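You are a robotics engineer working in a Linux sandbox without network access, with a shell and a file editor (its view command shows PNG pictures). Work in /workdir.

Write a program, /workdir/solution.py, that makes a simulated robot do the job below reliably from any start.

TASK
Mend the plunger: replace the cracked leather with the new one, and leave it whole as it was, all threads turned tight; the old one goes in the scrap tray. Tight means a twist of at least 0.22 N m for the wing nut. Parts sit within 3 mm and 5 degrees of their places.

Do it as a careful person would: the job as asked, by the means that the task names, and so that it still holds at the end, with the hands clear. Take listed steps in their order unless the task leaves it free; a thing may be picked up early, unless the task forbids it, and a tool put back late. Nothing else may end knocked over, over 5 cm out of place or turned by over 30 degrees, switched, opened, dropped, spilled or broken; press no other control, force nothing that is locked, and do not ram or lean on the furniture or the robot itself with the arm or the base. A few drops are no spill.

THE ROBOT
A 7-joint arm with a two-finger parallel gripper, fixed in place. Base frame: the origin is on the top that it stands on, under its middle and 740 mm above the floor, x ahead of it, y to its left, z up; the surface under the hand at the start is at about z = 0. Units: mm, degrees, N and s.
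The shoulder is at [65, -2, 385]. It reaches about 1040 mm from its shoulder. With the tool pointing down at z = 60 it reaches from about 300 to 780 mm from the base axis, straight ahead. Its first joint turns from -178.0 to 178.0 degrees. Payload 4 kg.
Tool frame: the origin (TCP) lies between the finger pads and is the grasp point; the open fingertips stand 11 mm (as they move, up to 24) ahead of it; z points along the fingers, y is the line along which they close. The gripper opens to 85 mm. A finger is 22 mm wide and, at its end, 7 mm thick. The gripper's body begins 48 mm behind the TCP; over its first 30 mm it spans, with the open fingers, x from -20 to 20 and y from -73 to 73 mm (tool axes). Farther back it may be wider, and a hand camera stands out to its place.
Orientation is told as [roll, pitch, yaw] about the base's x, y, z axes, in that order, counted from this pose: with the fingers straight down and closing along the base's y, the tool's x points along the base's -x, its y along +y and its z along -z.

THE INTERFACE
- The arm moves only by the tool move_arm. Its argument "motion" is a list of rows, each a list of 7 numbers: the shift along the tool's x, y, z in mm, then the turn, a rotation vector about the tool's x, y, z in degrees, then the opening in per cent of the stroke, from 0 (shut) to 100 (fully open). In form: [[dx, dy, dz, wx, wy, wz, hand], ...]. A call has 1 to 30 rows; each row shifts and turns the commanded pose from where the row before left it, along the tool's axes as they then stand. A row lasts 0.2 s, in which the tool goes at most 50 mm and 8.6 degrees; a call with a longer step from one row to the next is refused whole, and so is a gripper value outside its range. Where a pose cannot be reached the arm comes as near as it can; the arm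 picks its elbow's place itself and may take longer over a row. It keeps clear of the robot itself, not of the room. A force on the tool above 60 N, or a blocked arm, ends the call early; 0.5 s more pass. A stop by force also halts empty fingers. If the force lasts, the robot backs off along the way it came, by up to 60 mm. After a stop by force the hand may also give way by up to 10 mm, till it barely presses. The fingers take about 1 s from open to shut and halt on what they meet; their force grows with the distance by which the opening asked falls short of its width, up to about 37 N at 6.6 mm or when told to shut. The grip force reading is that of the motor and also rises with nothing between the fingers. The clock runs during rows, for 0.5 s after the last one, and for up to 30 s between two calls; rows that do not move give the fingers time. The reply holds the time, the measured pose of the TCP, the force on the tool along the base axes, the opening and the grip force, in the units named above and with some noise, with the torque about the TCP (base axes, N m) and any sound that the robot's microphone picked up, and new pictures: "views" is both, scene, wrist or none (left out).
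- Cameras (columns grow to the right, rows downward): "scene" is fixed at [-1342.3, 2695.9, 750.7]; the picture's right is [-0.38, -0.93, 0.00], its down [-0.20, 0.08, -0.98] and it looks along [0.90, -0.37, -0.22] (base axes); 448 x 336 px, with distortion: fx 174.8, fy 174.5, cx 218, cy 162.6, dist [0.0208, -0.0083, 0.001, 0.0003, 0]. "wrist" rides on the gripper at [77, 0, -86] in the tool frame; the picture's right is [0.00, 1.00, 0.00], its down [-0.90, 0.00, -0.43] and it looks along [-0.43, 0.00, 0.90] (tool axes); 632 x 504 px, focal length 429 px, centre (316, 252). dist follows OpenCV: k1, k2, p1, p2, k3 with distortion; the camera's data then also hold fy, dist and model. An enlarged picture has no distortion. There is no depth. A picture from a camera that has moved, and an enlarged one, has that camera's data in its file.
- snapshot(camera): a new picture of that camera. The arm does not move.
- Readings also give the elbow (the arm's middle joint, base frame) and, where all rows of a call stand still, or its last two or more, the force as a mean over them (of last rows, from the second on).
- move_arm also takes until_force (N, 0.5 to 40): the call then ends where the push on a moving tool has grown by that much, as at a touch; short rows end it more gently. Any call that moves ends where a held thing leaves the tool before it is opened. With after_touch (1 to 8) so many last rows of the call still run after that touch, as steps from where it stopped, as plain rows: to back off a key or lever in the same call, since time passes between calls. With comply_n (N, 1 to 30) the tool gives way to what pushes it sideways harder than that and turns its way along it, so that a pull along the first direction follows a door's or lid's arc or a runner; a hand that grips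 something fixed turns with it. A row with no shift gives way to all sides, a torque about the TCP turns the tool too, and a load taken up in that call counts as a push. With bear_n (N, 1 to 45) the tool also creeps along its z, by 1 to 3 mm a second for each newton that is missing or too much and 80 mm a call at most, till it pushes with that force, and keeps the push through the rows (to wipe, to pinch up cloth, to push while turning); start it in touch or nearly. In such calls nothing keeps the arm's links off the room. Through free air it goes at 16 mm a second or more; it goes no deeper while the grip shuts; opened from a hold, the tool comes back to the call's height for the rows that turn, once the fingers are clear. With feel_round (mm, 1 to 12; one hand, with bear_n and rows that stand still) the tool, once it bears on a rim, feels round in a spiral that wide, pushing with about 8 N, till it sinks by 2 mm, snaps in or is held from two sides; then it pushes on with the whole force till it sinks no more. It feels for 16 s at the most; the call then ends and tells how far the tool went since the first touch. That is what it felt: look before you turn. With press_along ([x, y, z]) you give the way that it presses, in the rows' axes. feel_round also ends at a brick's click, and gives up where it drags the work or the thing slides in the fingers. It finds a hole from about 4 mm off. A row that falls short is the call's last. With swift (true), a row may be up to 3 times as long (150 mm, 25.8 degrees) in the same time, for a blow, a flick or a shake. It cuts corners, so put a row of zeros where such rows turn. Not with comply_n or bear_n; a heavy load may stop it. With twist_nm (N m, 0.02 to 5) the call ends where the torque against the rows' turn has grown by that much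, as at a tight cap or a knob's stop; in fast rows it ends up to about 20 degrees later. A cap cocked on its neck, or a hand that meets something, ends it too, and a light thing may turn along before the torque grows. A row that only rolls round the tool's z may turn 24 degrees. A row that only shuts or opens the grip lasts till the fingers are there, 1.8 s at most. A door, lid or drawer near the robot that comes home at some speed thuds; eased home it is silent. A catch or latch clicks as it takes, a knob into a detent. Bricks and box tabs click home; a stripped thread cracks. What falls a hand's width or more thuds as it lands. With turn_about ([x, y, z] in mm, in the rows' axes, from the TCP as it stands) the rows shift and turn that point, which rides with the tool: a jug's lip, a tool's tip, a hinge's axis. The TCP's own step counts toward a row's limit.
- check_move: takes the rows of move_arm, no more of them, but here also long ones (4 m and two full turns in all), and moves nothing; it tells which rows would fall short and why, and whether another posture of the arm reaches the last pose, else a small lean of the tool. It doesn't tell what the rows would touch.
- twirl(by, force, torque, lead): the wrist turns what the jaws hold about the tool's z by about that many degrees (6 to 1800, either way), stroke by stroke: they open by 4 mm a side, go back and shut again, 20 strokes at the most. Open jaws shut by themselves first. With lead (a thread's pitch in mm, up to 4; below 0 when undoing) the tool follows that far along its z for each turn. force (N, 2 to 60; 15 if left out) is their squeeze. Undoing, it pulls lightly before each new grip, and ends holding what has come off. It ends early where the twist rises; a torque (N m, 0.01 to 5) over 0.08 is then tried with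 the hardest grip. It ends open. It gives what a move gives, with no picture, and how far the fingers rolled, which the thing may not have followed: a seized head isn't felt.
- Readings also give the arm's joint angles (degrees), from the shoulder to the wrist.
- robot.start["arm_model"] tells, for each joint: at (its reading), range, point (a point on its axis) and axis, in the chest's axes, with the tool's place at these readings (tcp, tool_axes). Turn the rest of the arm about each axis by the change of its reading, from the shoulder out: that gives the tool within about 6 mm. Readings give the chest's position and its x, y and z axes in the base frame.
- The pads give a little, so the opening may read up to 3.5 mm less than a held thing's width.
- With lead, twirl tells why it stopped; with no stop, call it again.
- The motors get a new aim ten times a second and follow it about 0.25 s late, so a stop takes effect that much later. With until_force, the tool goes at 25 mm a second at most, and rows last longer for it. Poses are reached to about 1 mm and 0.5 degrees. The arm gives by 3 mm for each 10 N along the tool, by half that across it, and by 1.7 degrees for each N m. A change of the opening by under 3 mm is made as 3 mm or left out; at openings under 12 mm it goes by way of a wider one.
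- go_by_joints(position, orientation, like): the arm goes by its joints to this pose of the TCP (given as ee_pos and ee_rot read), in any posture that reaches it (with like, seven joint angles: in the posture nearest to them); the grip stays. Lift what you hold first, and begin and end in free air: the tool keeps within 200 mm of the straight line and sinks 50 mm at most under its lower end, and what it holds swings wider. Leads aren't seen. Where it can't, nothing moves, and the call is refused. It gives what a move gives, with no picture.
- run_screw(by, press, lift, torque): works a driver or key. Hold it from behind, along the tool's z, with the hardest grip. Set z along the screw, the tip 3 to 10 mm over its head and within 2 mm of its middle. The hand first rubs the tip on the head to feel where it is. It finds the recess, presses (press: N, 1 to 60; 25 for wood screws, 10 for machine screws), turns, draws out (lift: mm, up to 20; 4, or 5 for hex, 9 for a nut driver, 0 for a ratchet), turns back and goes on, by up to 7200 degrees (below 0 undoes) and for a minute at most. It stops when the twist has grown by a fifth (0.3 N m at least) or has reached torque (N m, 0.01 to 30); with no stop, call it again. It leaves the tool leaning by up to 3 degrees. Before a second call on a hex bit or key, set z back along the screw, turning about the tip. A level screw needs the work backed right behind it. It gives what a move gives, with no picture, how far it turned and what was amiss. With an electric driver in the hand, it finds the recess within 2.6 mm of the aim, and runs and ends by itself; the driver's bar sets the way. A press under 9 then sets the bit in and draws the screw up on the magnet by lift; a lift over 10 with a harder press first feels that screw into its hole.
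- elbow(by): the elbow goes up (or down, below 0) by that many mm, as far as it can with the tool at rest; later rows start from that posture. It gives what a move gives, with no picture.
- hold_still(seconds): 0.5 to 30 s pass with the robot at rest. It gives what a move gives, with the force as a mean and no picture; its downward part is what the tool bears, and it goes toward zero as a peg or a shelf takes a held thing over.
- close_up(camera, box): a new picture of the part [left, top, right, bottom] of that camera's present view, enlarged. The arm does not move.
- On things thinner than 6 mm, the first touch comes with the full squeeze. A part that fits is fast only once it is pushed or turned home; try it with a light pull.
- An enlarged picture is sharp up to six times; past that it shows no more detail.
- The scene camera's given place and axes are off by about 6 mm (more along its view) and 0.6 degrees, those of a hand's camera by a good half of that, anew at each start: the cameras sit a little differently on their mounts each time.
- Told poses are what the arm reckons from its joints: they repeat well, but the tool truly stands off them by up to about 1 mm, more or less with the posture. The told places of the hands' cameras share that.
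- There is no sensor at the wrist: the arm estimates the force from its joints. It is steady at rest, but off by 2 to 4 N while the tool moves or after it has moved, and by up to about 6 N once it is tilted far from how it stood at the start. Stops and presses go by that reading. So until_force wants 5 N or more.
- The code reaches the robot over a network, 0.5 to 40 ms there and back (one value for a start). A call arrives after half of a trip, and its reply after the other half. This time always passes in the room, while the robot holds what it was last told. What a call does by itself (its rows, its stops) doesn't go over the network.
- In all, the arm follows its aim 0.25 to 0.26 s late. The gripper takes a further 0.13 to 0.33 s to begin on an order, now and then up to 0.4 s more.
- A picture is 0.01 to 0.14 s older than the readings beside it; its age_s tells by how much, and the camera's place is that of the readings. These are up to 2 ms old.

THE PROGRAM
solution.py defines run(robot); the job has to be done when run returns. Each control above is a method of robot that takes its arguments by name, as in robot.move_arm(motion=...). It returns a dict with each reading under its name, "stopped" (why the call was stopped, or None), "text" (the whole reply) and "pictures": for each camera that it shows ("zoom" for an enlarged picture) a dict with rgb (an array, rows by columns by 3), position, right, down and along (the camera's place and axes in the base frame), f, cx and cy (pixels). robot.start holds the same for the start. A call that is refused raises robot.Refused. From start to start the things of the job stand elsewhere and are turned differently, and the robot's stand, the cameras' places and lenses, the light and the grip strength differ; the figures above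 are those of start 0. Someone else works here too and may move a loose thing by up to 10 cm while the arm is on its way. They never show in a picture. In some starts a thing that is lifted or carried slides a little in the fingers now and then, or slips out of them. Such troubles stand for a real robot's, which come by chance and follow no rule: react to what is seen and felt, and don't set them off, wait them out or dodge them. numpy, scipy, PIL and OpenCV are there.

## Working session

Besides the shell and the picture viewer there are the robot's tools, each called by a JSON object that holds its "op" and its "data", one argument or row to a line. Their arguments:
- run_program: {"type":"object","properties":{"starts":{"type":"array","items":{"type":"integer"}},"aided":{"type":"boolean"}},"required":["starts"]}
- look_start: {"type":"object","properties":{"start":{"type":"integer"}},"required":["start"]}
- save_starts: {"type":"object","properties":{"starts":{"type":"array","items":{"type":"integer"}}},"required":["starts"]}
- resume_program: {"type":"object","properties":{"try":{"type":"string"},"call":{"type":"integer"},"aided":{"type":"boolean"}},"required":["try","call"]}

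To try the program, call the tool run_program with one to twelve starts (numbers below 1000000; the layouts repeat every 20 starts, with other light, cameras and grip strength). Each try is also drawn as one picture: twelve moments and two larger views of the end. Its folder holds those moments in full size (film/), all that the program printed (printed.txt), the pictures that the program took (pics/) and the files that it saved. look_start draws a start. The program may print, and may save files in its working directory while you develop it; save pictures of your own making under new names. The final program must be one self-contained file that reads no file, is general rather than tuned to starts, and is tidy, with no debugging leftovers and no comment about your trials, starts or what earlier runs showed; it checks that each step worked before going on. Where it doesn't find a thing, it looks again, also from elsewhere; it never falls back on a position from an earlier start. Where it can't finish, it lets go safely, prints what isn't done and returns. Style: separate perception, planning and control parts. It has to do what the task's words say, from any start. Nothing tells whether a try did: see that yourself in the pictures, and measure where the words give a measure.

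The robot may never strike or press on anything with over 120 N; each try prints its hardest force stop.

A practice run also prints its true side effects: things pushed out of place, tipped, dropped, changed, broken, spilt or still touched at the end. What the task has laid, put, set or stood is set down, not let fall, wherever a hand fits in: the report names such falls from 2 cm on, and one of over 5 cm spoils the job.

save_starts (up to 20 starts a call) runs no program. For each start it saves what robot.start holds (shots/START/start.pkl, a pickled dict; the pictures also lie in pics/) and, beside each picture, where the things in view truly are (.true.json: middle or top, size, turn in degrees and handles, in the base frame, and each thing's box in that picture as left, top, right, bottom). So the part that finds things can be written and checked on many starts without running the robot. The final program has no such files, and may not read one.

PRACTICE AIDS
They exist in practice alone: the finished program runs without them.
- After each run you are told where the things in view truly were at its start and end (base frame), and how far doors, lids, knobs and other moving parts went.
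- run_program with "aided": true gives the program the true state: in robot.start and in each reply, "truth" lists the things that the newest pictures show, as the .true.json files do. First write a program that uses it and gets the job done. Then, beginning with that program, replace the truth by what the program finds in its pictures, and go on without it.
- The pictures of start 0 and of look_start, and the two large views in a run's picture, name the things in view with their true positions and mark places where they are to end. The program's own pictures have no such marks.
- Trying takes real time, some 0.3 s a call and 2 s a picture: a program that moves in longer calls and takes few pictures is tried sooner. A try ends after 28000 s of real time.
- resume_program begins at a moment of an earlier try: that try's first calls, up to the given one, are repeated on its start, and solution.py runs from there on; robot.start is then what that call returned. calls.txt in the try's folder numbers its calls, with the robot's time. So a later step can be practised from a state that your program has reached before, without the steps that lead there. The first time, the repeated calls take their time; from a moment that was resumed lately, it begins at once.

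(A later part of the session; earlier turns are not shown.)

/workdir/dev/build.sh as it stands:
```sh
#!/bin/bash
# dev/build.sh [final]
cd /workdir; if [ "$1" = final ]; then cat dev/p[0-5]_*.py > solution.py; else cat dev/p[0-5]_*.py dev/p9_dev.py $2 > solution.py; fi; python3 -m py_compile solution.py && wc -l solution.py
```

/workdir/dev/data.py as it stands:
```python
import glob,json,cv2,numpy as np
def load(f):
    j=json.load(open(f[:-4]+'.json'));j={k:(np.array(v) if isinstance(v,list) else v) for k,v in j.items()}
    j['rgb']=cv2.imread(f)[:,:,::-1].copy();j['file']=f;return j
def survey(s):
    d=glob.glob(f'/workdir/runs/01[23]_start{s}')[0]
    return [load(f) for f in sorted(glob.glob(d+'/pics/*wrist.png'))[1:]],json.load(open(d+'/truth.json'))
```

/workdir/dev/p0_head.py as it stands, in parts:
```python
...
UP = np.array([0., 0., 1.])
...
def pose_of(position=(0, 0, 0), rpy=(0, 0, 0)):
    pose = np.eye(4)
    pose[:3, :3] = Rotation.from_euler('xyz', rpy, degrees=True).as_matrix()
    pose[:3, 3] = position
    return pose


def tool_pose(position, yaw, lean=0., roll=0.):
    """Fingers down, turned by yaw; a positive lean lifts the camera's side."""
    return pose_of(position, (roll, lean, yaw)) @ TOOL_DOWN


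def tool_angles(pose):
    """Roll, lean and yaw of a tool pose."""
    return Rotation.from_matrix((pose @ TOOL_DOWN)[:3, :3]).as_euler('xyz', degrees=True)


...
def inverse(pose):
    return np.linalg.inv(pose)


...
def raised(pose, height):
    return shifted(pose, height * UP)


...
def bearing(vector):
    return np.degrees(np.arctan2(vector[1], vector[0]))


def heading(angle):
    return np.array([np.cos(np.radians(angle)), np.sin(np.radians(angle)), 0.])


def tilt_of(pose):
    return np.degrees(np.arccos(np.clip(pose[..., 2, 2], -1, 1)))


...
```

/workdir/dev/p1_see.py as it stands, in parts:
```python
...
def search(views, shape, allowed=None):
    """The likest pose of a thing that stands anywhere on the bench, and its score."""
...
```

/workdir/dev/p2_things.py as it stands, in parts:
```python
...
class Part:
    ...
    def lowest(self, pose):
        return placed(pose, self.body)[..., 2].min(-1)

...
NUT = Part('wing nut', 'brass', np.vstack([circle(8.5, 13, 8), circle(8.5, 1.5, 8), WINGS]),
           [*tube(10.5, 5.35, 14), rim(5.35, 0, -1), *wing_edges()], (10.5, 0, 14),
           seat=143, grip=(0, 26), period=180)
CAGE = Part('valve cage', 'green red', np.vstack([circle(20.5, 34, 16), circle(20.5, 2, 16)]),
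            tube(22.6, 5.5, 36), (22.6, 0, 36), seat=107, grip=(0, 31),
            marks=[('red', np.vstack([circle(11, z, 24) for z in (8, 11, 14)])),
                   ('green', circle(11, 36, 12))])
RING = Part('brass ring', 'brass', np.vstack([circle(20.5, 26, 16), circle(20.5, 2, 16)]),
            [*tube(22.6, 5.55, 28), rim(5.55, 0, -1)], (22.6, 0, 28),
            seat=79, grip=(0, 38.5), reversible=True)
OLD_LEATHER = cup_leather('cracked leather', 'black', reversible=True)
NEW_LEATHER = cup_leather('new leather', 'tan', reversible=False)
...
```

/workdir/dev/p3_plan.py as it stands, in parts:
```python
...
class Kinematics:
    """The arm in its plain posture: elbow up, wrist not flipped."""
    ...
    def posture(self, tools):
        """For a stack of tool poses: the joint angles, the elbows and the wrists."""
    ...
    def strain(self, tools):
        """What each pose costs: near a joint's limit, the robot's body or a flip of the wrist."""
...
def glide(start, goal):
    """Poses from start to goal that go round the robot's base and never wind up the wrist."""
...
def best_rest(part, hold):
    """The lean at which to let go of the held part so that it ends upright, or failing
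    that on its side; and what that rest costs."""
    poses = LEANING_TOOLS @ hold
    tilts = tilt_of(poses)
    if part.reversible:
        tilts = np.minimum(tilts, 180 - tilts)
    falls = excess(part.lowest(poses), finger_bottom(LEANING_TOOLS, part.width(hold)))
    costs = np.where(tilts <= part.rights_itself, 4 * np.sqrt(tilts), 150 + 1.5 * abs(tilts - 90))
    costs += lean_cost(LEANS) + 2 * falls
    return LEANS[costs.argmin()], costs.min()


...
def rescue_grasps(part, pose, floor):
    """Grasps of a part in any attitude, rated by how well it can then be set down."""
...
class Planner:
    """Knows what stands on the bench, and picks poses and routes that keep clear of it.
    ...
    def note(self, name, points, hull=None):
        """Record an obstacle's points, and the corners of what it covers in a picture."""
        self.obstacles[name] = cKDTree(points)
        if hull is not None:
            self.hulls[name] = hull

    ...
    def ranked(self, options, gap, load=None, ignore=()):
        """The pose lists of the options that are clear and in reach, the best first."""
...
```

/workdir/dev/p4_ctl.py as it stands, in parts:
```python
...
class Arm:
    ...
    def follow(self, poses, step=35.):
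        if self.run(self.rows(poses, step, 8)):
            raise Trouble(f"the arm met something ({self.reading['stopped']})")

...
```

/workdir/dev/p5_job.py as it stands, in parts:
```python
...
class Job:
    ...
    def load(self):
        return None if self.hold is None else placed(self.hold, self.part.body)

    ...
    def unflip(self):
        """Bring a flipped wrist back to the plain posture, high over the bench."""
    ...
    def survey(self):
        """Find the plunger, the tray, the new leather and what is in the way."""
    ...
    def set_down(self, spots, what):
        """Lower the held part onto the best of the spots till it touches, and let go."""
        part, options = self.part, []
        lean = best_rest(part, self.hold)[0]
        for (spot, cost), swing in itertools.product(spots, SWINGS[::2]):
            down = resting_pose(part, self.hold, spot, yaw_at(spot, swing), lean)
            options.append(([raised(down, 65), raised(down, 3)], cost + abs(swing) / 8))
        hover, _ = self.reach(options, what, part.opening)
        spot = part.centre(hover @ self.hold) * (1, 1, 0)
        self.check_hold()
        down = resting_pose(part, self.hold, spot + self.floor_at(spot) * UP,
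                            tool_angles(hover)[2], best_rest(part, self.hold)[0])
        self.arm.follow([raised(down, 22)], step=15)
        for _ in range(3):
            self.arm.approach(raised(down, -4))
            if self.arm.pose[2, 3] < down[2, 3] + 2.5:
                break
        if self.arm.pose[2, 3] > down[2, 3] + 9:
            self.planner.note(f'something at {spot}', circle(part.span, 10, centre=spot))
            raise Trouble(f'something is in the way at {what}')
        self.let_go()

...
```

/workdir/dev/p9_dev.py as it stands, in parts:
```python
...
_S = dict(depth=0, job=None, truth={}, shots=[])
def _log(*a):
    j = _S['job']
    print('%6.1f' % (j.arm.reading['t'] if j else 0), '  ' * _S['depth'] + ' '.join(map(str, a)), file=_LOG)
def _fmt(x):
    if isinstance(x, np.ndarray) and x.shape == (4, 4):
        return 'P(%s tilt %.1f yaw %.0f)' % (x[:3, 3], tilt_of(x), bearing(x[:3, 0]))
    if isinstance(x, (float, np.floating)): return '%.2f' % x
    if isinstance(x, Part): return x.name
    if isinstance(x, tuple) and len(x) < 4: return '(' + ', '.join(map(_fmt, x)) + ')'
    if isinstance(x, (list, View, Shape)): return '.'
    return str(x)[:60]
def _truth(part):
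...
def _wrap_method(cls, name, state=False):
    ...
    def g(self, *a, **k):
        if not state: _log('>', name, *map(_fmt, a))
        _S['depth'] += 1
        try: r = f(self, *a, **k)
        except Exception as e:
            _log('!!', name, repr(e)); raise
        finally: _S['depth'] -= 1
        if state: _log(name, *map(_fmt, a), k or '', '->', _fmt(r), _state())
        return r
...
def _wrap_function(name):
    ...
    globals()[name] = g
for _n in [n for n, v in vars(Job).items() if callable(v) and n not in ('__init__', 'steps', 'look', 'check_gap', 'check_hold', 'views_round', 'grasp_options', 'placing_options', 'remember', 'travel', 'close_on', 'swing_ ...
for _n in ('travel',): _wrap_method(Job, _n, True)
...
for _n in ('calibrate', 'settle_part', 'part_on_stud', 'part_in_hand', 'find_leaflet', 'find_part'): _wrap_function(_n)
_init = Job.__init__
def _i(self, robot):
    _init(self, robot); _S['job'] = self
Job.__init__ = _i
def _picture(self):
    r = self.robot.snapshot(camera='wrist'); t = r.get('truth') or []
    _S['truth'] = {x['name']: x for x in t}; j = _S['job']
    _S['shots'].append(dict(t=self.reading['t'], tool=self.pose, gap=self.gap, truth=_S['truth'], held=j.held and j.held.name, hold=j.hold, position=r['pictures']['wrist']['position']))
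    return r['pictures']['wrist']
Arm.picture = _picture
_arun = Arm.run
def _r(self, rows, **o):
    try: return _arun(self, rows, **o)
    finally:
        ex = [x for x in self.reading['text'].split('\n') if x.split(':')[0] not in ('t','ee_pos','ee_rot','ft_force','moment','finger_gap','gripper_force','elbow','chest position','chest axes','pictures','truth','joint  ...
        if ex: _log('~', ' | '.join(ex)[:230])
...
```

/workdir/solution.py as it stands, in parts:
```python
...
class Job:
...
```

```bash
cd /workdir/dev; python3 - <<'EOF'
p='p9_dev.py';s=open(p).read()
a=s.index("for _n in [n for n, v in vars(Job)");b=s.index("_init = Job.__init__")
s=s[:a]+'''for _n in ('survey', 'measure_plunger', 'reach', 'find_tray', 'find_on_stud', 'find', 'let_go', 'free_hand', 'pick_up', 'set_down', 'take_off_stud', 'slide_on', 'work_down', 'unscrew', 'screw_down', 'tighten', 'remove', 'add', 'remember', 'withdraw'): _wrap_method(Job, _n)
for _n in ('travel',): _wrap_method(Job, _n, True)
for _n in ('approach', 'feel_round', 'roll', 'grip', 'jump'): _wrap_method(Arm, _n, True)
for _n in ('calibrate', 'settle_part', 'part_on_stud', 'part_in_hand', 'find_leaflet', 'fallen_part', 'spots_of'): _wrap_function(_n)
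'''+s[b:]
s=s.replace("held=j.held and j.held.name","held=j.part and j.part.name")
s=s.replace("if not state: _log('>', name, *map(_fmt, a))","if not state: _log('>', name, *map(_fmt, a), _S['job'].part.name if name in ('add', 'remove') else '')")
s=s.replace("    return str(x)[:60]","    return str(x).replace('\\n', '')[:90]")
s=s.replace("""    _init(self, robot); _S['job'] = self
""","""    _init(self, robot); _S['job'] = self
    _go, _check = robot.go_by_joints, robot.check_move
    def go(**k):
        try: return _go(**k)
        except robot.Refused as e: _log('REFUSED', str(e)[:300]); raise
    def check(**k):
        r = _check(**k)
        if 'fall short' in r['text']: _log('SHORT', r['text'].replace('\\n', ' ')[:260])
        return r
    try: robot.go_by_joints, robot.check_move = go, check
    except Exception as e: _log('cannot wrap', e)
""")
open(p,'w').write(s)
EOF
cat > v1.py <<'EOF'
from r import *
import time
s=pickle.load(open('/workdir/shots/0/start.pkl','rb'))
K=Kinematics(s);print(K.shoulder,K.upper_arm,K.forearm,K.hand)
for pos,rot,J in (([190.6,525.2,529.3],[0.1,25.9,-109.9],[76,13,-3,75,5,67,-9]),([661.2,-129.2,31.5],[-0.3,0.3,179.0],[-13,66,0,67,0,47,11]),([340.5,569.9,22.3],[0,45,59.1+180-75],[87.4,79.0,9.1,56.8,40.9,61.4,-126.2]),([165.3,412.9,402.6],[0,0,0],[72.7,16.9,-3.9,87.1,1.2,76.1,103.3])):
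    T=tool_pose(pos,rot[2],rot[1],rot[0]);print(K.posture(T[None])[0][0],J,K.strain(T[None]))
P=Planner(K);P.note('x',np.array([[0,0,-500.]]))
for part,rp in ((NUT,(90,20)),(NUT,(128,0)),(NUT,(180,0)),(CAGE,(90,0)),(CAGE,(180,0)),(RING,(90,0)),(NEW_LEATHER,(180,0)),(NEW_LEATHER,(90,0)),(NEW_LEATHER,(35,0)),(OLD_LEATHER,(180,0)),(OLD_LEATHER,(90,0)),(RING,(0,0))):
  for r in (420,560,750):
    out=[];t=time.time()
    for yaw in range(0,360,45):
        pose=pose_of((r,0,0),(0,0,yaw))@pose_of(rpy=(rp[0],0,0))@pose_of(rpy=(0,0,rp[1]));pose=raised(pose,-part.lowest(pose))
        o=rescue_grasps(part,pose,0);rk=P.ranked(o,part.opening)
        g=rk[0][-1];h=inverse(g)@pose;l,c=best_rest(part,h)
        out.append('%+.0f>%+.0f t%.0f s%.0f'%(tool_angles(g)[1],l,tilt_of(tool_pose((0,0,0),0,l)@h),K.strain(g[None])[0]))
    print(part.name,rp,r,len(o),' | '.join(out),'%.2fs'%((time.time()-t)/8))
EOF
python3 v1.py
```

```text
[ 60.    0.1 384.7] 420.78947230176755 314.4369889182887 309.5000807754337
[78.08 12.74  0.   74.97  3.89 66.67 -8.73] [76, 13, -3, 75, 5, 67, -9] [0.]
[-12.32  65.97   0.    67.19  -0.49  46.61  11.65] [-13, 66, 0, 67, 0, 47, 11] [0.]
[  83.66   78.97    0.     56.47   50.26   65.07 -130.27] [87.4, 79.0, 9.1, 56.8, 40.9, 61.4, -126.2] [0.]
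[ 75.69  16.69   0.    87.24   0.    76.07 104.31] [72.7, 16.9, -3.9, 87.1, 1.2, 76.1, 103.3] [0.]
wing nut (90, 20) 420 160 -34>+56 t0 s0 | -34>+56 t0 s0 | -34>+56 t0 s0 | -34>+56 t0 s0 | -34>+56 t0 s0 | +62>-28 t0 s1 | -22>-22 t90 s0 | +62>-28 t0 s1 0.03s
wing nut (90, 20) 560 160 -34>+56 t0 s0 | -34>+56 t0 s0 | -34>+56 t0 s0 | -34>+56 t0 s0 | -34>+56 t0 s0 | -34>+56 t0 s13 | -34>+56 t0 s85 | -34>+56 t0 s13 0.03s
wing nut (90, 20) 750 160 -34>+56 t0 s6 | +2>+2 t90 s0 | +2>+2 t90 s0 | +2>+2 t90 s0 | -34>+56 t0 s6 | +50>-40 t0 s1 | +26>-40 t24 s48 | +50>-40 t0 s1 0.03s
wing nut (128, 0) 420 80 -46>+58 t24 s0 | -46>+58 t24 s0 | -46>+58 t24 s0 | -46>+58 t24 s0 | -46>+58 t24 s0 | +62>-42 t24 s2 | -10>-46 t92 s13 | +62>-42 t24 s2 0.02s
wing nut (128, 0) 560 80 -46>+58 t24 s0 | -46>+58 t24 s0 | -10>+28 t90 s0 | -46>+58 t24 s0 | -46>+58 t24 s0 | -46>+58 t24 s15 | -10>-46 t92 s0 | -46>+58 t24 s15 0.02s
wing nut (128, 0) 750 80 -22>+16 t90 s0 | +2>+40 t90 s0 | +2>+40 t90 s0 | +2>+40 t90 s0 | -22>+16 t90 s0 | -46>+58 t24 s0 | +14>-24 t90 s0 | -46>+58 t24 s0 0.02s
wing nut (180, 0) 420 160 -34>+56 t90 s0 | -34>+56 t90 s0 | -46>+44 t90 s0 | -34>+56 t90 s0 | -34>+56 t90 s0 | -34>+56 t90 s0 | -46>+44 t90 s0 | -34>+56 t90 s0 0.03s
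wing nut (180, 0) 560 160 -34>+56 t90 s0 | -34>+56 t90 s0 | -34>+56 t90 s0 | -34>+56 t90 s0 | -34>+56 t90 s0 | -34>+56 t90 s0 | -34>+56 t90 s0 | -34>+56 t90 s0 0.03s
wing nut (180, 0) 750 160 -34>+56 t90 s1 | +50>-40 t90 s0 | -34>+56 t90 s1 | +50>-40 t90 s0 | -34>+56 t90 s1 | +50>-40 t90 s0 | -34>+56 t90 s1 | +50>-40 t90 s0 0.03s
valve cage (90, 0) 420 160 -34>+56 t0 s0 | -34>+56 t0 s0 | -34>+56 t0 s0 | -34>+56 t0 s0 | -34>+56 t0 s0 | +62>-28 t0 s1 | -22>-22 t90 s0 | +62>-28 t0 s1 0.03s
valve cage (90, 0) 560 160 -34>+56 t0 s0 | -34>+56 t0 s0 | -34>+56 t0 s0 | -34>+56 t0 s0 | -34>+56 t0 s0 | -34>+56 t0 s12 | -34>+56 t0 s85 | -34>+56 t0 s12 0.03s
valve cage (90, 0) 750 160 -34>+56 t0 s4 | +2>+2 t90 s0 | +2>+2 t90 s0 | +2>+2 t90 s0 | -34>+56 t0 s4 | +50>-40 t0 s1 | +26>-40 t24 s47 | +50>-40 t0 s1 0.03s
valve cage (180, 0) 420 960 -34>+56 t90 s0 | -34>+56 t90 s0 | -34>+56 t90 s0 | -34>+56 t90 s0 | -34>+56 t90 s0 | -34>+56 t90 s0 | -34>+56 t90 s0 | -34>+56 t90 s0 0.19s
valve cage (180, 0) 560 960 -34>+56 t90 s0 | -34>+56 t90 s0 | -34>+56 t90 s0 | -34>+56 t90 s0 | -34>+56 t90 s0 | -34>+56 t90 s0 | -34>+56 t90 s0 | -34>+56 t90 s0 0.19s
valve cage (180, 0) 750 960 +50>-40 t90 s0 | +50>-40 t90 s0 | +50>-40 t90 s0 | +50>-40 t90 s0 | +50>-40 t90 s0 | +50>-40 t90 s0 | +50>-40 t90 s0 | +50>-40 t90 s0 0.19s
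brass ring (90, 0) 420 160 -46>+44 t0 s0 | -46>+44 t0 s0 | -46>+44 t0 s0 | -46>+44 t0 s0 | -46>+44 t0 s0 | -46>+44 t180 s0 | -46>+44 t180 s0 | -46>+44 t180 s0 0.03s
brass ring (90, 0) 560 160 -46>+44 t0 s0 | -46>+44 t0 s0 | -34>+56 t0 s0 | -46>+44 t0 s0 | -46>+44 t0 s0 | -46>+44 t180 s0 | -34>+56 t180 s0 | -46>+44 t180 s0 0.03s
brass ring (90, 0) 750 160 -34>+56 t180 s0 | +50>-40 t180 s0 | +26>-40 t156 s36 | +50>-40 t180 s0 | -34>+56 t180 s0 | +50>-40 t0 s0 | -10>+56 t156 s15 | +50>-40 t0 s0 0.03s
new leather (180, 0) 420 960 -46>+62 t72 s0 | -46>+62 t72 s0 | -46>+62 t72 s0 | -46>+62 t72 s0 | -46>+62 t72 s0 | -46>+62 t72 s0 | -46>+62 t72 s0 | -46>+62 t72 s0 0.20s
new leather (180, 0) 560 960 -46>+60 t74 s0 | -46>+60 t74 s0 | -46>+60 t74 s0 | -46>+60 t74 s0 | -46>+60 t74 s0 | -46>+60 t74 s0 | -46>+62 t72 s0 | -46>+62 t72 s0 0.20s
new leather (180, 0) 750 960 +62>-44 t74 s0 | +62>-46 t72 s0 | +62>-46 t72 s0 | +62>-46 t72 s0 | +62>-46 t72 s0 | +62>-46 t72 s0 | +62>-46 t72 s0 | +62>-44 t74 s0 0.19s
new leather (90, 0) 420 80 -34>+46 t10 s0 | -34>+46 t10 s0 | -34>+46 t10 s0 | -34>+46 t10 s0 | -34>+46 t10 s0 | +62>-28 t0 s3 | -22>-38 t74 s0 | +62>-28 t0 s3 0.02s
new leather (90, 0) 560 80 -34>+46 t10 s0 | -34>+46 t10 s0 | -34>+46 t10 s0 | -34>+46 t10 s0 | -34>+46 t10 s0 | -10>-30 t70 s0 | -10>-30 t70 s0 | -10>-30 t70 s0 0.02s
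new leather (90, 0) 750 80 -34>+46 t10 s2 | +2>+44 t48 s0 | +2>+44 t48 s0 | +2>+44 t48 s0 | -34>+46 t10 s2 | +50>-30 t10 s0 | +14>-30 t46 s0 | +50>-30 t10 s0 0.02s
new leather (35, 0) 420 80 -34>+0 t1 s0 | -22>+12 t1 s0 | -22>+12 t1 s0 | -22>+12 t1 s0 | -34>+0 t1 s0 | -22>-30 t27 s0 | -22>-30 t27 s0 | -22>-30 t27 s0 0.02s
new leather (35, 0) 560 80 +26>-8 t1 s0 | -22>+12 t1 s0 | -22>+12 t1 s0 | -22>+12 t1 s0 | +26>-8 t1 s0 | -10>-30 t15 s0 | -10>-30 t15 s0 | -10>-30 t15 s0 0.02s
new leather (35, 0) 750 80 +26>-8 t1 s0 | +2>+36 t1 s0 | +2>+36 t1 s0 | +2>+36 t1 s0 | +26>-8 t1 s0 | +38>+2 t1 s0 | +14>-20 t1 s0 | +38>+2 t1 s0 0.02s
cracked leather (180, 0) 420 960 -22>-22 t180 s0 | -22>-22 t180 s0 | -22>-22 t180 s0 | -22>-22 t180 s0 | -22>-22 t180 s0 | -22>-22 t180 s0 | -22>-22 t180 s0 | -22>-22 t180 s0 0.20s
cracked leather (180, 0) 560 960 -10>-10 t180 s0 | -10>-10 t180 s0 | -10>-10 t180 s0 | -10>-10 t180 s0 | -10>-10 t180 s0 | -10>-10 t180 s0 | -10>-10 t180 s0 | -10>-10 t180 s0 0.20s
cracked leather (180, 0) 750 960 +2>+2 t180 s0 | +2>+2 t180 s0 | +2>+2 t180 s0 | +2>+2 t180 s0 | +2>+2 t180 s0 | +2>+2 t180 s0 | +2>+2 t180 s0 | +2>+2 t180 s0 0.20s
cracked leather (90, 0) 420 80 -34>+46 t10 s0 | -34>+46 t10 s0 | -34>+46 t10 s0 | -34>+46 t10 s0 | -34>+46 t10 s0 | -22>+46 t158 s0 | -22>+46 t158 s0 | -22>+46 t158 s0 0.02s
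cracked leather (90, 0) 560 80 -34>+46 t10 s0 | -34>+46 t10 s0 | -34>+46 t10 s0 | -34>+46 t10 s0 | -34>+46 t10 s0 | -22>+46 t158 s0 | -22>+46 t158 s0 | -22>+46 t158 s0 0.02s
cracked leather (90, 0) 750 80 -34>+46 t10 s2 | +50>-28 t168 s0 | +14>-30 t134 s0 | +50>-28 t168 s0 | -34>+46 t10 s2 | +50>-30 t10 s0 | +14>-30 t46 s0 | +50>-30 t10 s0 0.02s
brass ring (0, 0) 420 960 -22>-22 t0 s0 | -22>-22 t0 s0 | -22>-22 t0 s0 | -22>-22 t0 s0 | -22>-22 t0 s0 | -22>-22 t0 s0 | -22>-22 t0 s0 | -22>-22 t0 s0 0.19s
brass ring (0, 0) 560 960 -10>-10 t0 s0 | -10>-10 t0 s0 | -10>-10 t0 s0 | -10>-10 t0 s0 | -10>-10 t0 s0 | -10>-10 t0 s0 | -10>-10 t0 s0 | -10>-10 t0 s0 0.20s
brass ring (0, 0) 750 960 +2>+2 t0 s0 | +2>+2 t0 s0 | +2>+2 t0 s0 | +2>+2 t0 s0 | +2>+2 t0 s0 | +2>+2 t0 s0 | +2>+2 t0 s0 | +2>+2 t0 s0 0.20s
```

```bash
cd /workdir/dev; python3 - <<'EOF'
p='p3_plan.py';s=open(p).read()
s=s.replace("150 + 1.5 * abs(tilts - 90))","80 + 1.5 * abs(tilts - 90))")
open(p,'w').write(s)
p='p5_job.py';s=open(p).read()
s=s.replace('''            options.append(([raised(down, 65), raised(down, 3)], cost + abs(swing) / 8))
''','''            lengthwise = abs((down @ self.hold)[:3, 2] @ heading(bearing(spot)))
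            options.append(([raised(down, 65), raised(down, 3)],
                            cost + abs(swing) / 8 + 30 * lengthwise))
''')
open(p,'w').write(s)
EOF
./build.sh
```

```text
1772 solution.py
```

{"op": "run_program", "data": {
  "starts": [1,2,5,8,10,11],
  "aided": true
}}

```text
start 1: the program ran to its end; ended at 589 s after 420 calls; force stops 0; side effects: none; picture: runs/022_start1/film.png
truly, at the start (base frame, mm): new leather middle [509.0, 269.0, 10.0], turned 101.0 degrees; brass ring middle [339.0, 368.0, 93.0], turned 45.0 degrees; valve cage middle [339.0, 368.0, 125.0], turned 45.0 degrees; wing nut middle [339.0, 368.0, 155.0], turned 45.0 degrees; cracked leather middle [339.0, 368.0, 85.0], turned 45.0 degrees; scrap tin top [509.0, 537.0, 4.0], turned 45.0 degrees; leaflet middle [31.0, 479.0, 133.0], turned 65.0 degrees
truly, at the end (base frame, mm): new leather middle [339.0, 368.0, 84.0], turned -42.0 degrees; brass ring middle [340.0, 367.0, 93.0], turned 44.0 degrees; valve cage middle [339.0, 367.0, 125.0], turned 18.0 degrees; wing nut middle [339.0, 368.0, 155.0], turned 24.0 degrees; cracked leather middle [514.0, 538.0, 14.0], turned 59.0 degrees; scrap tin top [509.0, 537.0, 4.0], turned 45.0 degrees; scrap tray middle [509.0, 537.0, 13.0], turned 45.0 degrees; leaflet middle [31.0, 479.0, 133.0], turned 65.0 degrees; press block middle [339.0, 85.0, 11.0], turned 33.0 degrees
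Trouble with the valve cage: it slipped out of the fingers.
The plunger is mended.
END 589.5

start 2: the program ran to its end; ended at 599 s after 417 calls; force stops 0; side effects: none; picture: runs/022_start2/film.png
truly, at the start (base frame, mm): new leather middle [735.0, -37.0, 10.0], turned -93.0 degrees; brass ring middle [552.0, -14.0, 93.0], turned 135.0 degrees; valve cage middle [552.0, -14.0, 125.0], turned 135.0 degrees; wing nut middle [552.0, -14.0, 155.0], turned 135.0 degrees; cracked leather middle [552.0, -14.0, 85.0], turned 135.0 degrees; scrap tin top [382.0, 156.0, 4.0], turned 135.0 degrees; scrap tray middle [382.0, 156.0, 13.0], turned 135.0 degrees
truly, at the end (base frame, mm): new leather middle [552.0, -14.0, 84.0], turned 29.0 degrees; brass ring middle [552.0, -14.0, 93.0], turned 133.0 degrees; valve cage middle [552.0, -15.0, 125.0], turned 134.0 degrees; wing nut middle [552.0, -14.0, 155.0], turned 158.0 degrees; cracked leather middle [377.0, 155.0, 14.0], turned -41.0 degrees; scrap tin top [382.0, 156.0, 4.0], turned 135.0 degrees; scrap tray middle [382.0, 156.0, 13.0], turned 135.0 degrees; leaflet middle [459.0, -329.0, 133.0], turned 140.0 degrees; press block middle [834.0, -14.0, 11.0], turned 123.0 degrees
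The plunger is mended.
END 599.2

start 5: the program ran to its end; ended at 660 s after 426 calls; force stops 0; side effects: none; picture: runs/022_start5/film.png
truly, at the start (base frame, mm): new leather middle [545.0, 424.0, 10.0], turned 94.0 degrees; brass ring middle [450.0, 330.0, 93.0], turned 180.0 degrees; valve cage middle [450.0, 330.0, 125.0], turned 180.0 degrees; wing nut middle [450.0, 330.0, 155.0], turned 180.0 degrees; cracked leather middle [450.0, 330.0, 85.0], turned 180.0 degrees; scrap tin top [210.0, 330.0, 4.0], turned 180.0 degrees; scrap tray middle [210.0, 330.0, 13.0], turned 180.0 degrees
truly, at the end (base frame, mm): new leather middle [450.0, 330.0, 84.0], turned -38.0 degrees; brass ring middle [450.0, 330.0, 93.0], turned 177.0 degrees; valve cage middle [451.0, 330.0, 125.0], turned 165.0 degrees; wing nut middle [450.0, 330.0, 155.0], turned -163.0 degrees; cracked leather middle [207.0, 331.0, 14.0], turned 145.0 degrees; scrap tin top [210.0, 330.0, 4.0], turned 180.0 degrees; scrap tray middle [210.0, 330.0, 13.0], turned 180.0 degrees; leaflet middle [583.0, 14.0, 133.0], turned -162.0 degrees; press block middle [650.0, 530.0, 11.0], turned 168.0 degrees
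Trouble with the valve cage: it slipped out of the fingers.
The plunger is mended.
END 659.9

start 8: the program ran to its end; ended at 612 s after 421 calls; force stops 0; side effects: none; picture: runs/022_start8/film.png
truly, at the start (base frame, mm): new leather middle [559.0, -86.0, 10.0], turned 147.0 degrees; brass ring middle [622.0, 85.0, 93.0], turned 45.0 degrees; valve cage middle [622.0, 85.0, 125.0], turned 45.0 degrees; wing nut middle [622.0, 85.0, 155.0], turned 45.0 degrees; cracked leather middle [622.0, 85.0, 85.0], turned 45.0 degrees; scrap tin top [792.0, 254.0, 4.0], turned 45.0 degrees; leaflet middle [375.0, 133.0, 133.0], turned 39.0 degrees
truly, at the end (base frame, mm): new leather middle [623.0, 85.0, 84.0], turned 128.0 degrees; brass ring middle [623.0, 84.0, 93.0], turned 47.0 degrees; valve cage middle [622.0, 85.0, 125.0], turned 45.0 degrees; wing nut middle [622.0, 85.0, 155.0], turned -15.0 degrees; cracked leather middle [792.0, 253.0, 14.0], turned 40.0 degrees; scrap tin top [792.0, 254.0, 4.0], turned 45.0 degrees; leaflet middle [375.0, 133.0, 133.0], turned 39.0 degrees; scrap tray middle [792.0, 254.0, 13.0], turned 45.0 degrees
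Trouble with the new leather: the fingers did not close on it.
The plunger is mended.
END 612.3

start 10: the program ran to its end; ended at 731 s after 488 calls; force stops 0; side effects: none; picture: runs/022_start10/film.png
truly, at the start (base frame, mm): new leather middle [489.0, -81.0, 10.0], turned -125.0 degrees; brass ring middle [550.0, 70.0, 93.0], turned 0.0 degrees; valve cage middle [550.0, 70.0, 125.0], turned 0.0 degrees; wing nut middle [550.0, 70.0, 155.0], turned 0.0 degrees; cracked leather middle [550.0, 70.0, 85.0], turned 0.0 degrees; scrap tin top [790.0, 70.0, 4.0], turned 0.0 degrees; leaflet middle [363.0, 347.0, 133.0], turned -18.0 degrees
truly, at the end (base frame, mm): new leather middle [550.0, 70.0, 84.0], turned 86.0 degrees; brass ring middle [550.0, 69.0, 93.0], turned -8.0 degrees; valve cage middle [550.0, 69.0, 125.0], turned 92.0 degrees; wing nut middle [550.0, 70.0, 155.0], turned -26.0 degrees; cracked leather middle [793.0, 71.0, 14.0], turned 133.0 degrees; scrap tin top [790.0, 70.0, 4.0], turned 0.0 degrees; scrap tray middle [790.0, 70.0, 13.0], turned 0.0 degrees; leaflet middle [363.0, 347.0, 133.0], turned -18.0 degrees; press block middle [350.0, -130.0, 11.0], turned -12.0 degrees
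Trouble with the valve cage: it slipped out of the fingers.
The plunger is mended.
END 731.1

start 11: the program ran to its end; ended at 590 s after 404 calls; force stops 0; side effects: none; picture: runs/022_start11/film.png
truly, at the start (base frame, mm): new leather middle [501.0, 29.0, 10.0], turned -113.0 degrees; brass ring middle [622.0, 155.0, 93.0], turned 45.0 degrees; valve cage middle [622.0, 155.0, 125.0], turned 45.0 degrees; wing nut middle [622.0, 155.0, 155.0], turned 45.0 degrees; cracked leather middle [622.0, 155.0, 85.0], turned 45.0 degrees; scrap tin top [792.0, 325.0, 4.0], turned 45.0 degrees; leaflet middle [449.0, 311.0, 133.0], turned 38.0 degrees
truly, at the end (base frame, mm): new leather middle [623.0, 155.0, 84.0], turned -56.0 degrees; brass ring middle [622.0, 155.0, 93.0], turned 59.0 degrees; valve cage middle [622.0, 156.0, 125.0], turned 45.0 degrees; wing nut middle [622.0, 155.0, 155.0], turned 0.0 degrees; cracked leather middle [796.0, 324.0, 14.0], turned 69.0 degrees; scrap tin top [792.0, 325.0, 4.0], turned 45.0 degrees; leaflet middle [449.0, 311.0, 133.0], turned 38.0 degrees; scrap tray middle [792.0, 325.0, 13.0], turned 45.0 degrees
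The plunger is mended.
END 590.2
```

```bash
cd /workdir; cat > dev/sm.py <<'EOF'
import sys,re,glob
# short story of runs
for d in sorted(glob.glob('/workdir/runs/'+sys.argv[1]),key=lambda d:int(d.split('start')[-1])):
    out=[];on=False;last=''
    for l in open(d+'/log.txt'):
        m=re.search(r'> (add|remove) (\w+ \w+)',l)
        if m: out.append('\n  %s %s %s:'%(l.split()[0],m[1],m[2][:7]))
        if '> screw_down' in l: out.append('\n  screw:')
        if '> work_down' in l: on=True
        elif '> let_go' in l or '!!' in l: on=False
        m=re.search(r'part_in_hand #(\d+).*\), ([\d.]+)\) slide.*world P\(\[\s*\S+\s+\S+\s+(\S+?)\s*\].*z0 ([-\d.]+).*tilt (\d+)',l)
        if m and (on or float(m[2])<.5): out.append(' z%d/t%s'%(float(m[4]),m[5])+('(#%s fit %s)'%(m[1],m[2]) if float(m[2])<.5 else ''))
        if 'feel_round' in l and '~' not in l: out.append(' feel')
        if '!!' in l:
            t=re.search(r'(Trouble|NoWay|\w+Error)\((.*)\)',l)
            if t and t[2]!=last: out.append(' !!'+t[2][:70]);last=t[2]
        else: last=''
        if '> find ' in l or '> find_on' in l or '> free_hand' in l: out.append(' '+l.split()[2])
        m=re.search(r'(fallen_part|settle_part|part_on_stud) #(\d+) \w+ \w+ \((?:P\(\[(.*?)\] tilt ([\d.]+).*?\)|None), ([\d.]+)\)(.*)',l)
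        if m and (m[1]=='fallen_part' or float(m[5])<.55):
            t=re.search(r'z0 (\S+).*tilt (\d+)',m[6]);out.append(' %s#%s(t%s f%s%s)'%(m[1][:6],m[2],m[4],m[5],' true z%s t%s'%(t[1],t[2]) if t else ''))
        if 'SHORT' in l: out.append(' short')
        if 'REFUSED' in l and float(l.split()[0])>5: out.append(' refused')
        if 'jump' in l and float(l.split()[0])>15: out.append(' JUMP'+('+' if '-> True' in l else '-'))
        m=re.search(r'roll -5 .*Mz (\S+)',l)
        if m: out.append(' '+m[1])
    s=''.join(out)
    if len(sys.argv)<3: s='\n'.join(x for x in s.split('\n') if not x.endswith(':'))
    print(d.split('/')[-1],s)
EOF
python3 dev/sm.py '022_*'; grep -h REFUSED runs/022_*/log.txt | cut -c1-300; grep -B22 -A12 "did not close" runs/022_start8/log.txt | cut -c1-230 | head -40
```

```text
022_start1 
  203.4 remove valve c: !!'it slipped out of the fingers' free_hand find fallen#34(t0.4 f0.76 true z0.0 t0)
  304.7 add new lea: z139/t0 feel z75/t0
  357.7 add brass r: z79/t0
  390.5 add valve c: z107/t0
  417.7 add wing nu: z152/t0
  screw: 0.38 0.61 0.79 0.87 1.03
022_start2 
  305.1 add new lea: z139/t0 feel z75/t0(#45 fit 0.43)
  350.9 add brass r: z139/t0 feel z79/t0
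  387.5 add valve c: z110/t0 feel z107/t0
  421.3 add wing nu: z152/t0
  screw: 0.43 0.66 0.67 0.8 1.05
022_start5 
  213.2 remove valve c: !!'it slipped out of the fingers' free_hand find fallen#32(t0.6 f0.66 true z0.0 t0)
  314.1 add new lea: z139/t1 feel z75/t0
  367.0 add brass r: z139/t0 feel z79/t0
  416.0 add valve c: z109/t1 feel z107/t0
  462.4 add wing nu: z152/t0 find find_on_stud
  screw: 0.42 0.3 0.59 0.66 0.83 1.0
022_start8 
  290.5 add new lea: settle#40(t0.0 f0.00) !!'the fingers did not close on it' free_hand find fallen#44(t1.2 f0.79 true z0.0 t0)
  329.8 add new lea: z139/t0 feel z75/t0
  373.4 add brass r: z79/t0
  403.3 add valve c: z107/t0
  430.1 add wing nu: z152/t0
  screw: 0.6 0.69 0.93
022_start10 
  305.4 add new lea: z138/t1 feel z75/t0
  359.9 add brass r: z139/t1 feel z82/t0(#52 fit 0.35)
  408.8 add valve c: !!'it slipped out of the fingers' free_hand find fallen#60(t90.2 f0.62 true z-3.0 t90)
  442.9 add valve c: find fallen#68(t90.8 f0.73 true z-2.0 t90)
  478.7 add valve c: settle#70(t90.8 f0.52 true z-2.0 t90)
  509.9 add valve c: z110/t1 feel z107/t0
  550.8 add wing nu: z179/t0(#84 fit 0.46) z152/t0
  screw: 0.57 0.71 0.89 0.91
022_start11 
  302.8 add new lea: settle#42(t0.0 f0.50 true z0.0 t0) z138/t2 feel z75/t0
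  340.2 add brass r: z79/t0 feel z79/t0
  390.4 add valve c: z107/t0
  415.9 add wing nu: z152/t0
  screw: 0.75 0.97
   1.1     REFUSED it found no way there; nothing moved
   1.1     REFUSED it found no way there; nothing moved
 280.4       travel .  -> True [679.7, 362.8, 114.0] [-0.2, 38.0, 137.4] F[1.7, 0.3, -0.4] Mz 0.02 gap 52.8/16 J[48, 74, 6, 42, 35, 67, -104]
 280.4   > set_down . the tray 
 280.4     > reach . the tray 70.40 
 282.4       travel .  -> True [789.6, 254.3, 94.4] [0.0, 38.1, 137.4] F[1.4, 0.3, -0.6] Mz -0.18 gap 52.8/17 J[35, 79, 7, 34, 35, 62, -92]
 282.4     = part_in_hand #36 cracked leather (P([-12.68   0.18  22.13] tilt 143.0 yaw 96), 0.78) slide [0.7, 0.9, 0.1, 0.9] world P([792.19 251.68  69.16] tilt 1.1 yaw -140) TRUE [792.0, 253.0] z0 70.0 yaw 39.0 tilt 0 0.0s
 285.3     approach P([790.19 254.66  25.23] tilt 142.0 yaw -42)  -> False [790.2, 254.2, 28.8] [0.0, 38.1, 137.9] F[-0.9, -1.1, 2.9] Mz 0.07 gap 52.8/17 J[34, 86, 5, 30, 37, 60, -94]
 285.3     > let_go 
 287.0       grip 70.40  -> None [790.0, 254.2, 28.7] [0.0, 38.1, 137.9] F[0.0, -0.5, -1.0] Mz 0.1 gap 71.1/0 J[34, 86, 5, 30, 37, 60, -94]
 288.9       = settle_part #37 cracked leather (P([792.19 251.5    4.  ] tilt 0.0 yaw -140), 0.90)  TRUE [792.0, 253.0] z0 4.0 yaw 40.0 tilt 0 0.1s
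 288.9       > remember cracked leather P([792.19 251.5    4.  ] tilt 0.0 yaw -140) 
 288.9   > find_tray 
 288.9     > reach . a viewpoint 
 290.5       travel .  -> True [738.7, 300.3, 157.5] [0.1, 38.1, 137.9] F[0.6, 0.0, -1.5] Mz -0.05 gap 71.1/0 J[40, 71, 6, 42, 36, 65, -96]
 290.5 > add new leather
 290.5   > pick_up 
 291.7     grip 70.40  -> None [739.2, 300.6, 157.7] [0.0, 38.1, 137.9] F[0.6, 0.0, -1.3] Mz -0.07 gap 71.1/0 J[40, 71, 6, 42, 36, 65, -96]
 291.7     > reach . it 
 306.1       travel .  -> True [557.7, -85.8, 89.1] [0.2, 38.2, -98.5] F[0.8, -1.1, -0.9] Mz 0.17 gap 71.1/0 J[-34, 61, -6, 85, -37, 56, 139]
 306.1     = settle_part #39 new leather (P([559.09 -86.13  -0.  ] tilt 0.0 yaw -0), 1.00)  TRUE [559.0, -86.0] z0 0.0 yaw 147.0 tilt 0 0.1s
 309.3     approach P([558.65 -89.1   24.5 ] tilt 142.0 yaw 82)  -> False [558.6, -89.2, 23.4] [0.1, 37.9, -98.4] F[0.6, -1.6, -1.7] Mz -0.02 gap 71.1/0 J[-34, 68, -6, 82, -38, 52, 142]
 311.6     = settle_part #40 new leather (P([559.09 -86.13  -0.  ] tilt 0.0 yaw -0), 0.00)   0.0s
 313.0     grip 49  -> None [558.5, -89.5, 23.7] [-0.2, 38.3, -98.6] F[-0.2, -0.8, -1.5] Mz -0.08 gap 49.2/0 J[-34, 69, -6, 82, -38, 53, 142]
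 313.0     !! pick_up Trouble('the fingers did not close on it')
 313.0   !! add Trouble('the fingers did not close on it')
 313.0 > free_hand 
 316.2   grip 70.40  -> None [558.6, -89.5, 23.7] [-0.2, 38.3, -98.6] F[-0.5, -0.7, -1.5] Mz -0.1 gap 71.1/0 J[-34, 69, -6, 82, -38, 53, 142]
 318.2 > find new leather 
 319.7   grip 85.00  -> None [557.9, -89.1, 89.6] [-0.2, 38.2, -98.7] F[0.0, 0.8, -2.4] Mz 0.13 gap 85.2/0 J[-34, 61, -6, 84, -36, 57, 138]
 319.7   > reach . a viewpoint 
 321.8     travel .  -> True [545.4, -176.3, 255.6] [-0.1, 38.1, -98.2] F[2.1, 0.8, -2.6] Mz 0.37 gap 85.2/0 J[-39, 49, -1, 72, -32, 82, 131]
 321.8   = spots_of #41 new leather [[ 515.25 -150.9    15.  ]]  TRUE [515.0, -151.0] z0 0.0 yaw 146.0 tilt 0 0.0s
 321.8   > reach . a viewpoint 
 323.6     travel .  -> True [498.7, -207.6, 123.1] [-0.1, 38.2, -106.3] F[0.8, 0.3, -0.4] Mz -0.05 gap 85.2/0 J[-46, 57, -1, 84, -36, 64, 142]
 323.6   > reach . a viewpoint 
 325.7     travel .  -> True [522.8, -145.0, 139.4] [0.2, 4.9, -136.5] F[0.2, -0.2, -0.3] Mz -0.2 gap 85.2/0 J[-6, 43, 22, 101, -31, 40, 90]
 325.7   > reach . a viewpoint 
```

```bash
cd /workdir/dev; cat > x4.py <<'EOF'

def _run(robot):
    job = Job(robot); arm = job.arm; K = job.kinematics
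    rng = np.random.default_rng(int(abs(robot.start['ee_pos'][0] * 10)))
    job.survey()
    J = lambda: [round(x) for x in arm.joints]
    n = 0
    for k in range(14):
        around = rng.uniform(0, 50)
        def P(r, z, swing, lean): return tool_pose(r * heading(around) + z * UP, around + 180 + swing, lean)
        s = rng.choice([-1, 1])
        try:
            for g in (P(620, 380, s * rng.uniform(20, 70), 30), P(620, 380, s * rng.uniform(10, 40), rng.uniform(60, 80)), P(620, 380, -s * rng.uniform(60, 130), rng.uniform(-40, 0))):
                arm.follow(glide(arm.pose, g))
        except Trouble as e: print('T', e)
        j = J()
        if j[5] > 0 and abs(j[4]) < 130: continue
        t = arm.reading['t']
        try: job.unflip()
        except Trouble as e: print('T', e)
        print(j, '->', J(), '%.0f s' % (arm.reading['t'] - t), arm.reading['ee_pos'], arm.reading['ee_rot']); n += 1
        if n == 4: break
EOF
./build.sh dev dev/x4.py
```

```text
1794 solution.py
```

{"op": "run_program", "data": {
  "starts": [0,8,5],
  "aided": true
}}

```text
start 0: the program ran to its end; ended at 115 s after 36 calls; force stops 0; side effects: none; picture: runs/023_start0/film.png
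truly, at the start (base frame, mm): new leather middle [731.0, 336.0, 10.0], turned -98.0 degrees; brass ring middle [550.0, 380.0, 93.0], turned 180.0 degrees; valve cage middle [550.0, 380.0, 125.0], turned -180.0 degrees; wing nut middle [550.0, 380.0, 155.0], turned -180.0 degrees; cracked leather middle [550.0, 380.0, 85.0], turned 180.0 degrees; scrap tin top [310.0, 380.0, 4.0], turned 180.0 degrees; scrap tray middle [310.0, 380.0, 13.0], turned 180.0 degrees
truly, at the end (base frame, mm): new leather middle [731.0, 336.0, 10.0], turned -98.0 degrees; brass ring middle [550.0, 380.0, 93.0], turned 180.0 degrees; valve cage middle [550.0, 380.0, 125.0], turned -180.0 degrees; wing nut middle [550.0, 380.0, 155.0], turned -180.0 degrees; cracked leather middle [550.0, 380.0, 85.0], turned 180.0 degrees; leaflet middle [653.0, 103.0, 133.0], turned 170.0 degrees
[-16, 44, -42, 61, -175, -82, 84] -> [12, 8, -3, 96, 2, 41, -96] 13 s [584.3, 136.4, 470.2] [-35.1, -1.9, 101.0]
[28, 37, 20, 60, 171, -84, -84] -> [18, 8, 0, 96, 2, 41, 88] 12 s [578.5, 160.4, 469.9] [34.8, -1.2, -73.0]
[-27, 44, -41, 60, -175, -83, 87] -> [1, 8, -2, 97, 0, 40, -90] 12 s [598.9, 28.7, 469.9] [-35.3, -0.2, 93.0]
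[-1, 40, -52, 70, -159, -72, 40] -> [33, 9, 0, 95, 3, 41, -130] 13 s [524.9, 290.6, 470.4] [-30.1, -19.0, 90.2]
END 114.7

start 8: the program ran to its end; ended at 158 s after 44 calls; force stops 0; side effects: none; picture: runs/023_start8/film.png
truly, at the start (base frame, mm): new leather middle [559.0, -86.0, 10.0], turned 147.0 degrees; brass ring middle [622.0, 85.0, 93.0], turned 45.0 degrees; valve cage middle [622.0, 85.0, 125.0], turned 45.0 degrees; wing nut middle [622.0, 85.0, 155.0], turned 45.0 degrees; cracked leather middle [622.0, 85.0, 85.0], turned 45.0 degrees; scrap tin top [792.0, 254.0, 4.0], turned 45.0 degrees; leaflet middle [375.0, 133.0, 133.0], turned 39.0 degrees
truly, at the end (base frame, mm): scrap tin top [792.0, 254.0, 4.0], turned 45.0 degrees
[14, 60, -71, 52, -160, -88, 79] -> [53, 11, -2, 92, 6, 42, -95] 14 s [400.9, 446.7, 470.5] [-34.6, 2.7, 141.9]
[56, 52, 50, 42, 161, -104, -110] -> [34, 9, 0, 95, 4, 41, 56] 14 s [523.1, 294.4, 470.1] [31.9, 15.4, -83.5]
[45, 39, 31, 58, 162, -87, -109] -> [32, 9, 0, 95, 3, 41, 57] 15 s [530.2, 281.4, 469.9] [32.0, 15.4, -84.8]
[52, 39, 8, 55, 176, -86, -93] -> [49, 10, -1, 94, 6, 41, 79] 13 s [432.2, 417.3, 470.0] [35.2, 1.3, -47.8]
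END 157.9

start 5: the program ran to its end; ended at 122 s after 39 calls; force stops 0; side effects: none; picture: runs/023_start5/film.png
truly, at the start (base frame, mm): new leather middle [545.0, 424.0, 10.0], turned 94.0 degrees; brass ring middle [450.0, 330.0, 93.0], turned 180.0 degrees; valve cage middle [450.0, 330.0, 125.0], turned 180.0 degrees; wing nut middle [450.0, 330.0, 155.0], turned 180.0 degrees; cracked leather middle [450.0, 330.0, 85.0], turned 180.0 degrees; scrap tin top [210.0, 330.0, 4.0], turned 180.0 degrees; scrap tray middle [210.0, 330.0, 13.0], turned 180.0 degrees
truly, at the end (base frame, mm): brass ring middle [450.0, 330.0, 93.0], turned 180.0 degrees; valve cage middle [450.0, 330.0, 125.0], turned 180.0 degrees; cracked leather middle [450.0, 330.0, 85.0], turned 180.0 degrees; leaflet middle [583.0, 14.0, 133.0], turned -162.0 degrees
[1, 53, -56, 47, -156, -98, 97] -> [27, 9, -2, 96, 3, 41, -72] 12 s [542.9, 255.1, 469.7] [-32.9, 13.0, 134.8]
[-12, 53, -78, 84, -155, -52, 45] -> [48, 10, 2, 94, 4, 41, -128] 12 s [451.7, 395.2, 469.8] [-31.1, -16.8, 105.9]
[56, 39, 29, 59, 165, -85, -63] -> [44, 10, 1, 94, 5, 41, 103] 13 s [474.1, 368.3, 470.4] [33.1, -12.1, -34.7]
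[-13, 40, -29, 60, -175, -83, 87] -> [6, 8, -3, 96, 2, 40, -92] 12 s [595.0, 77.8, 470.0] [-35.2, 0.1, 97.5]
END 121.7
```

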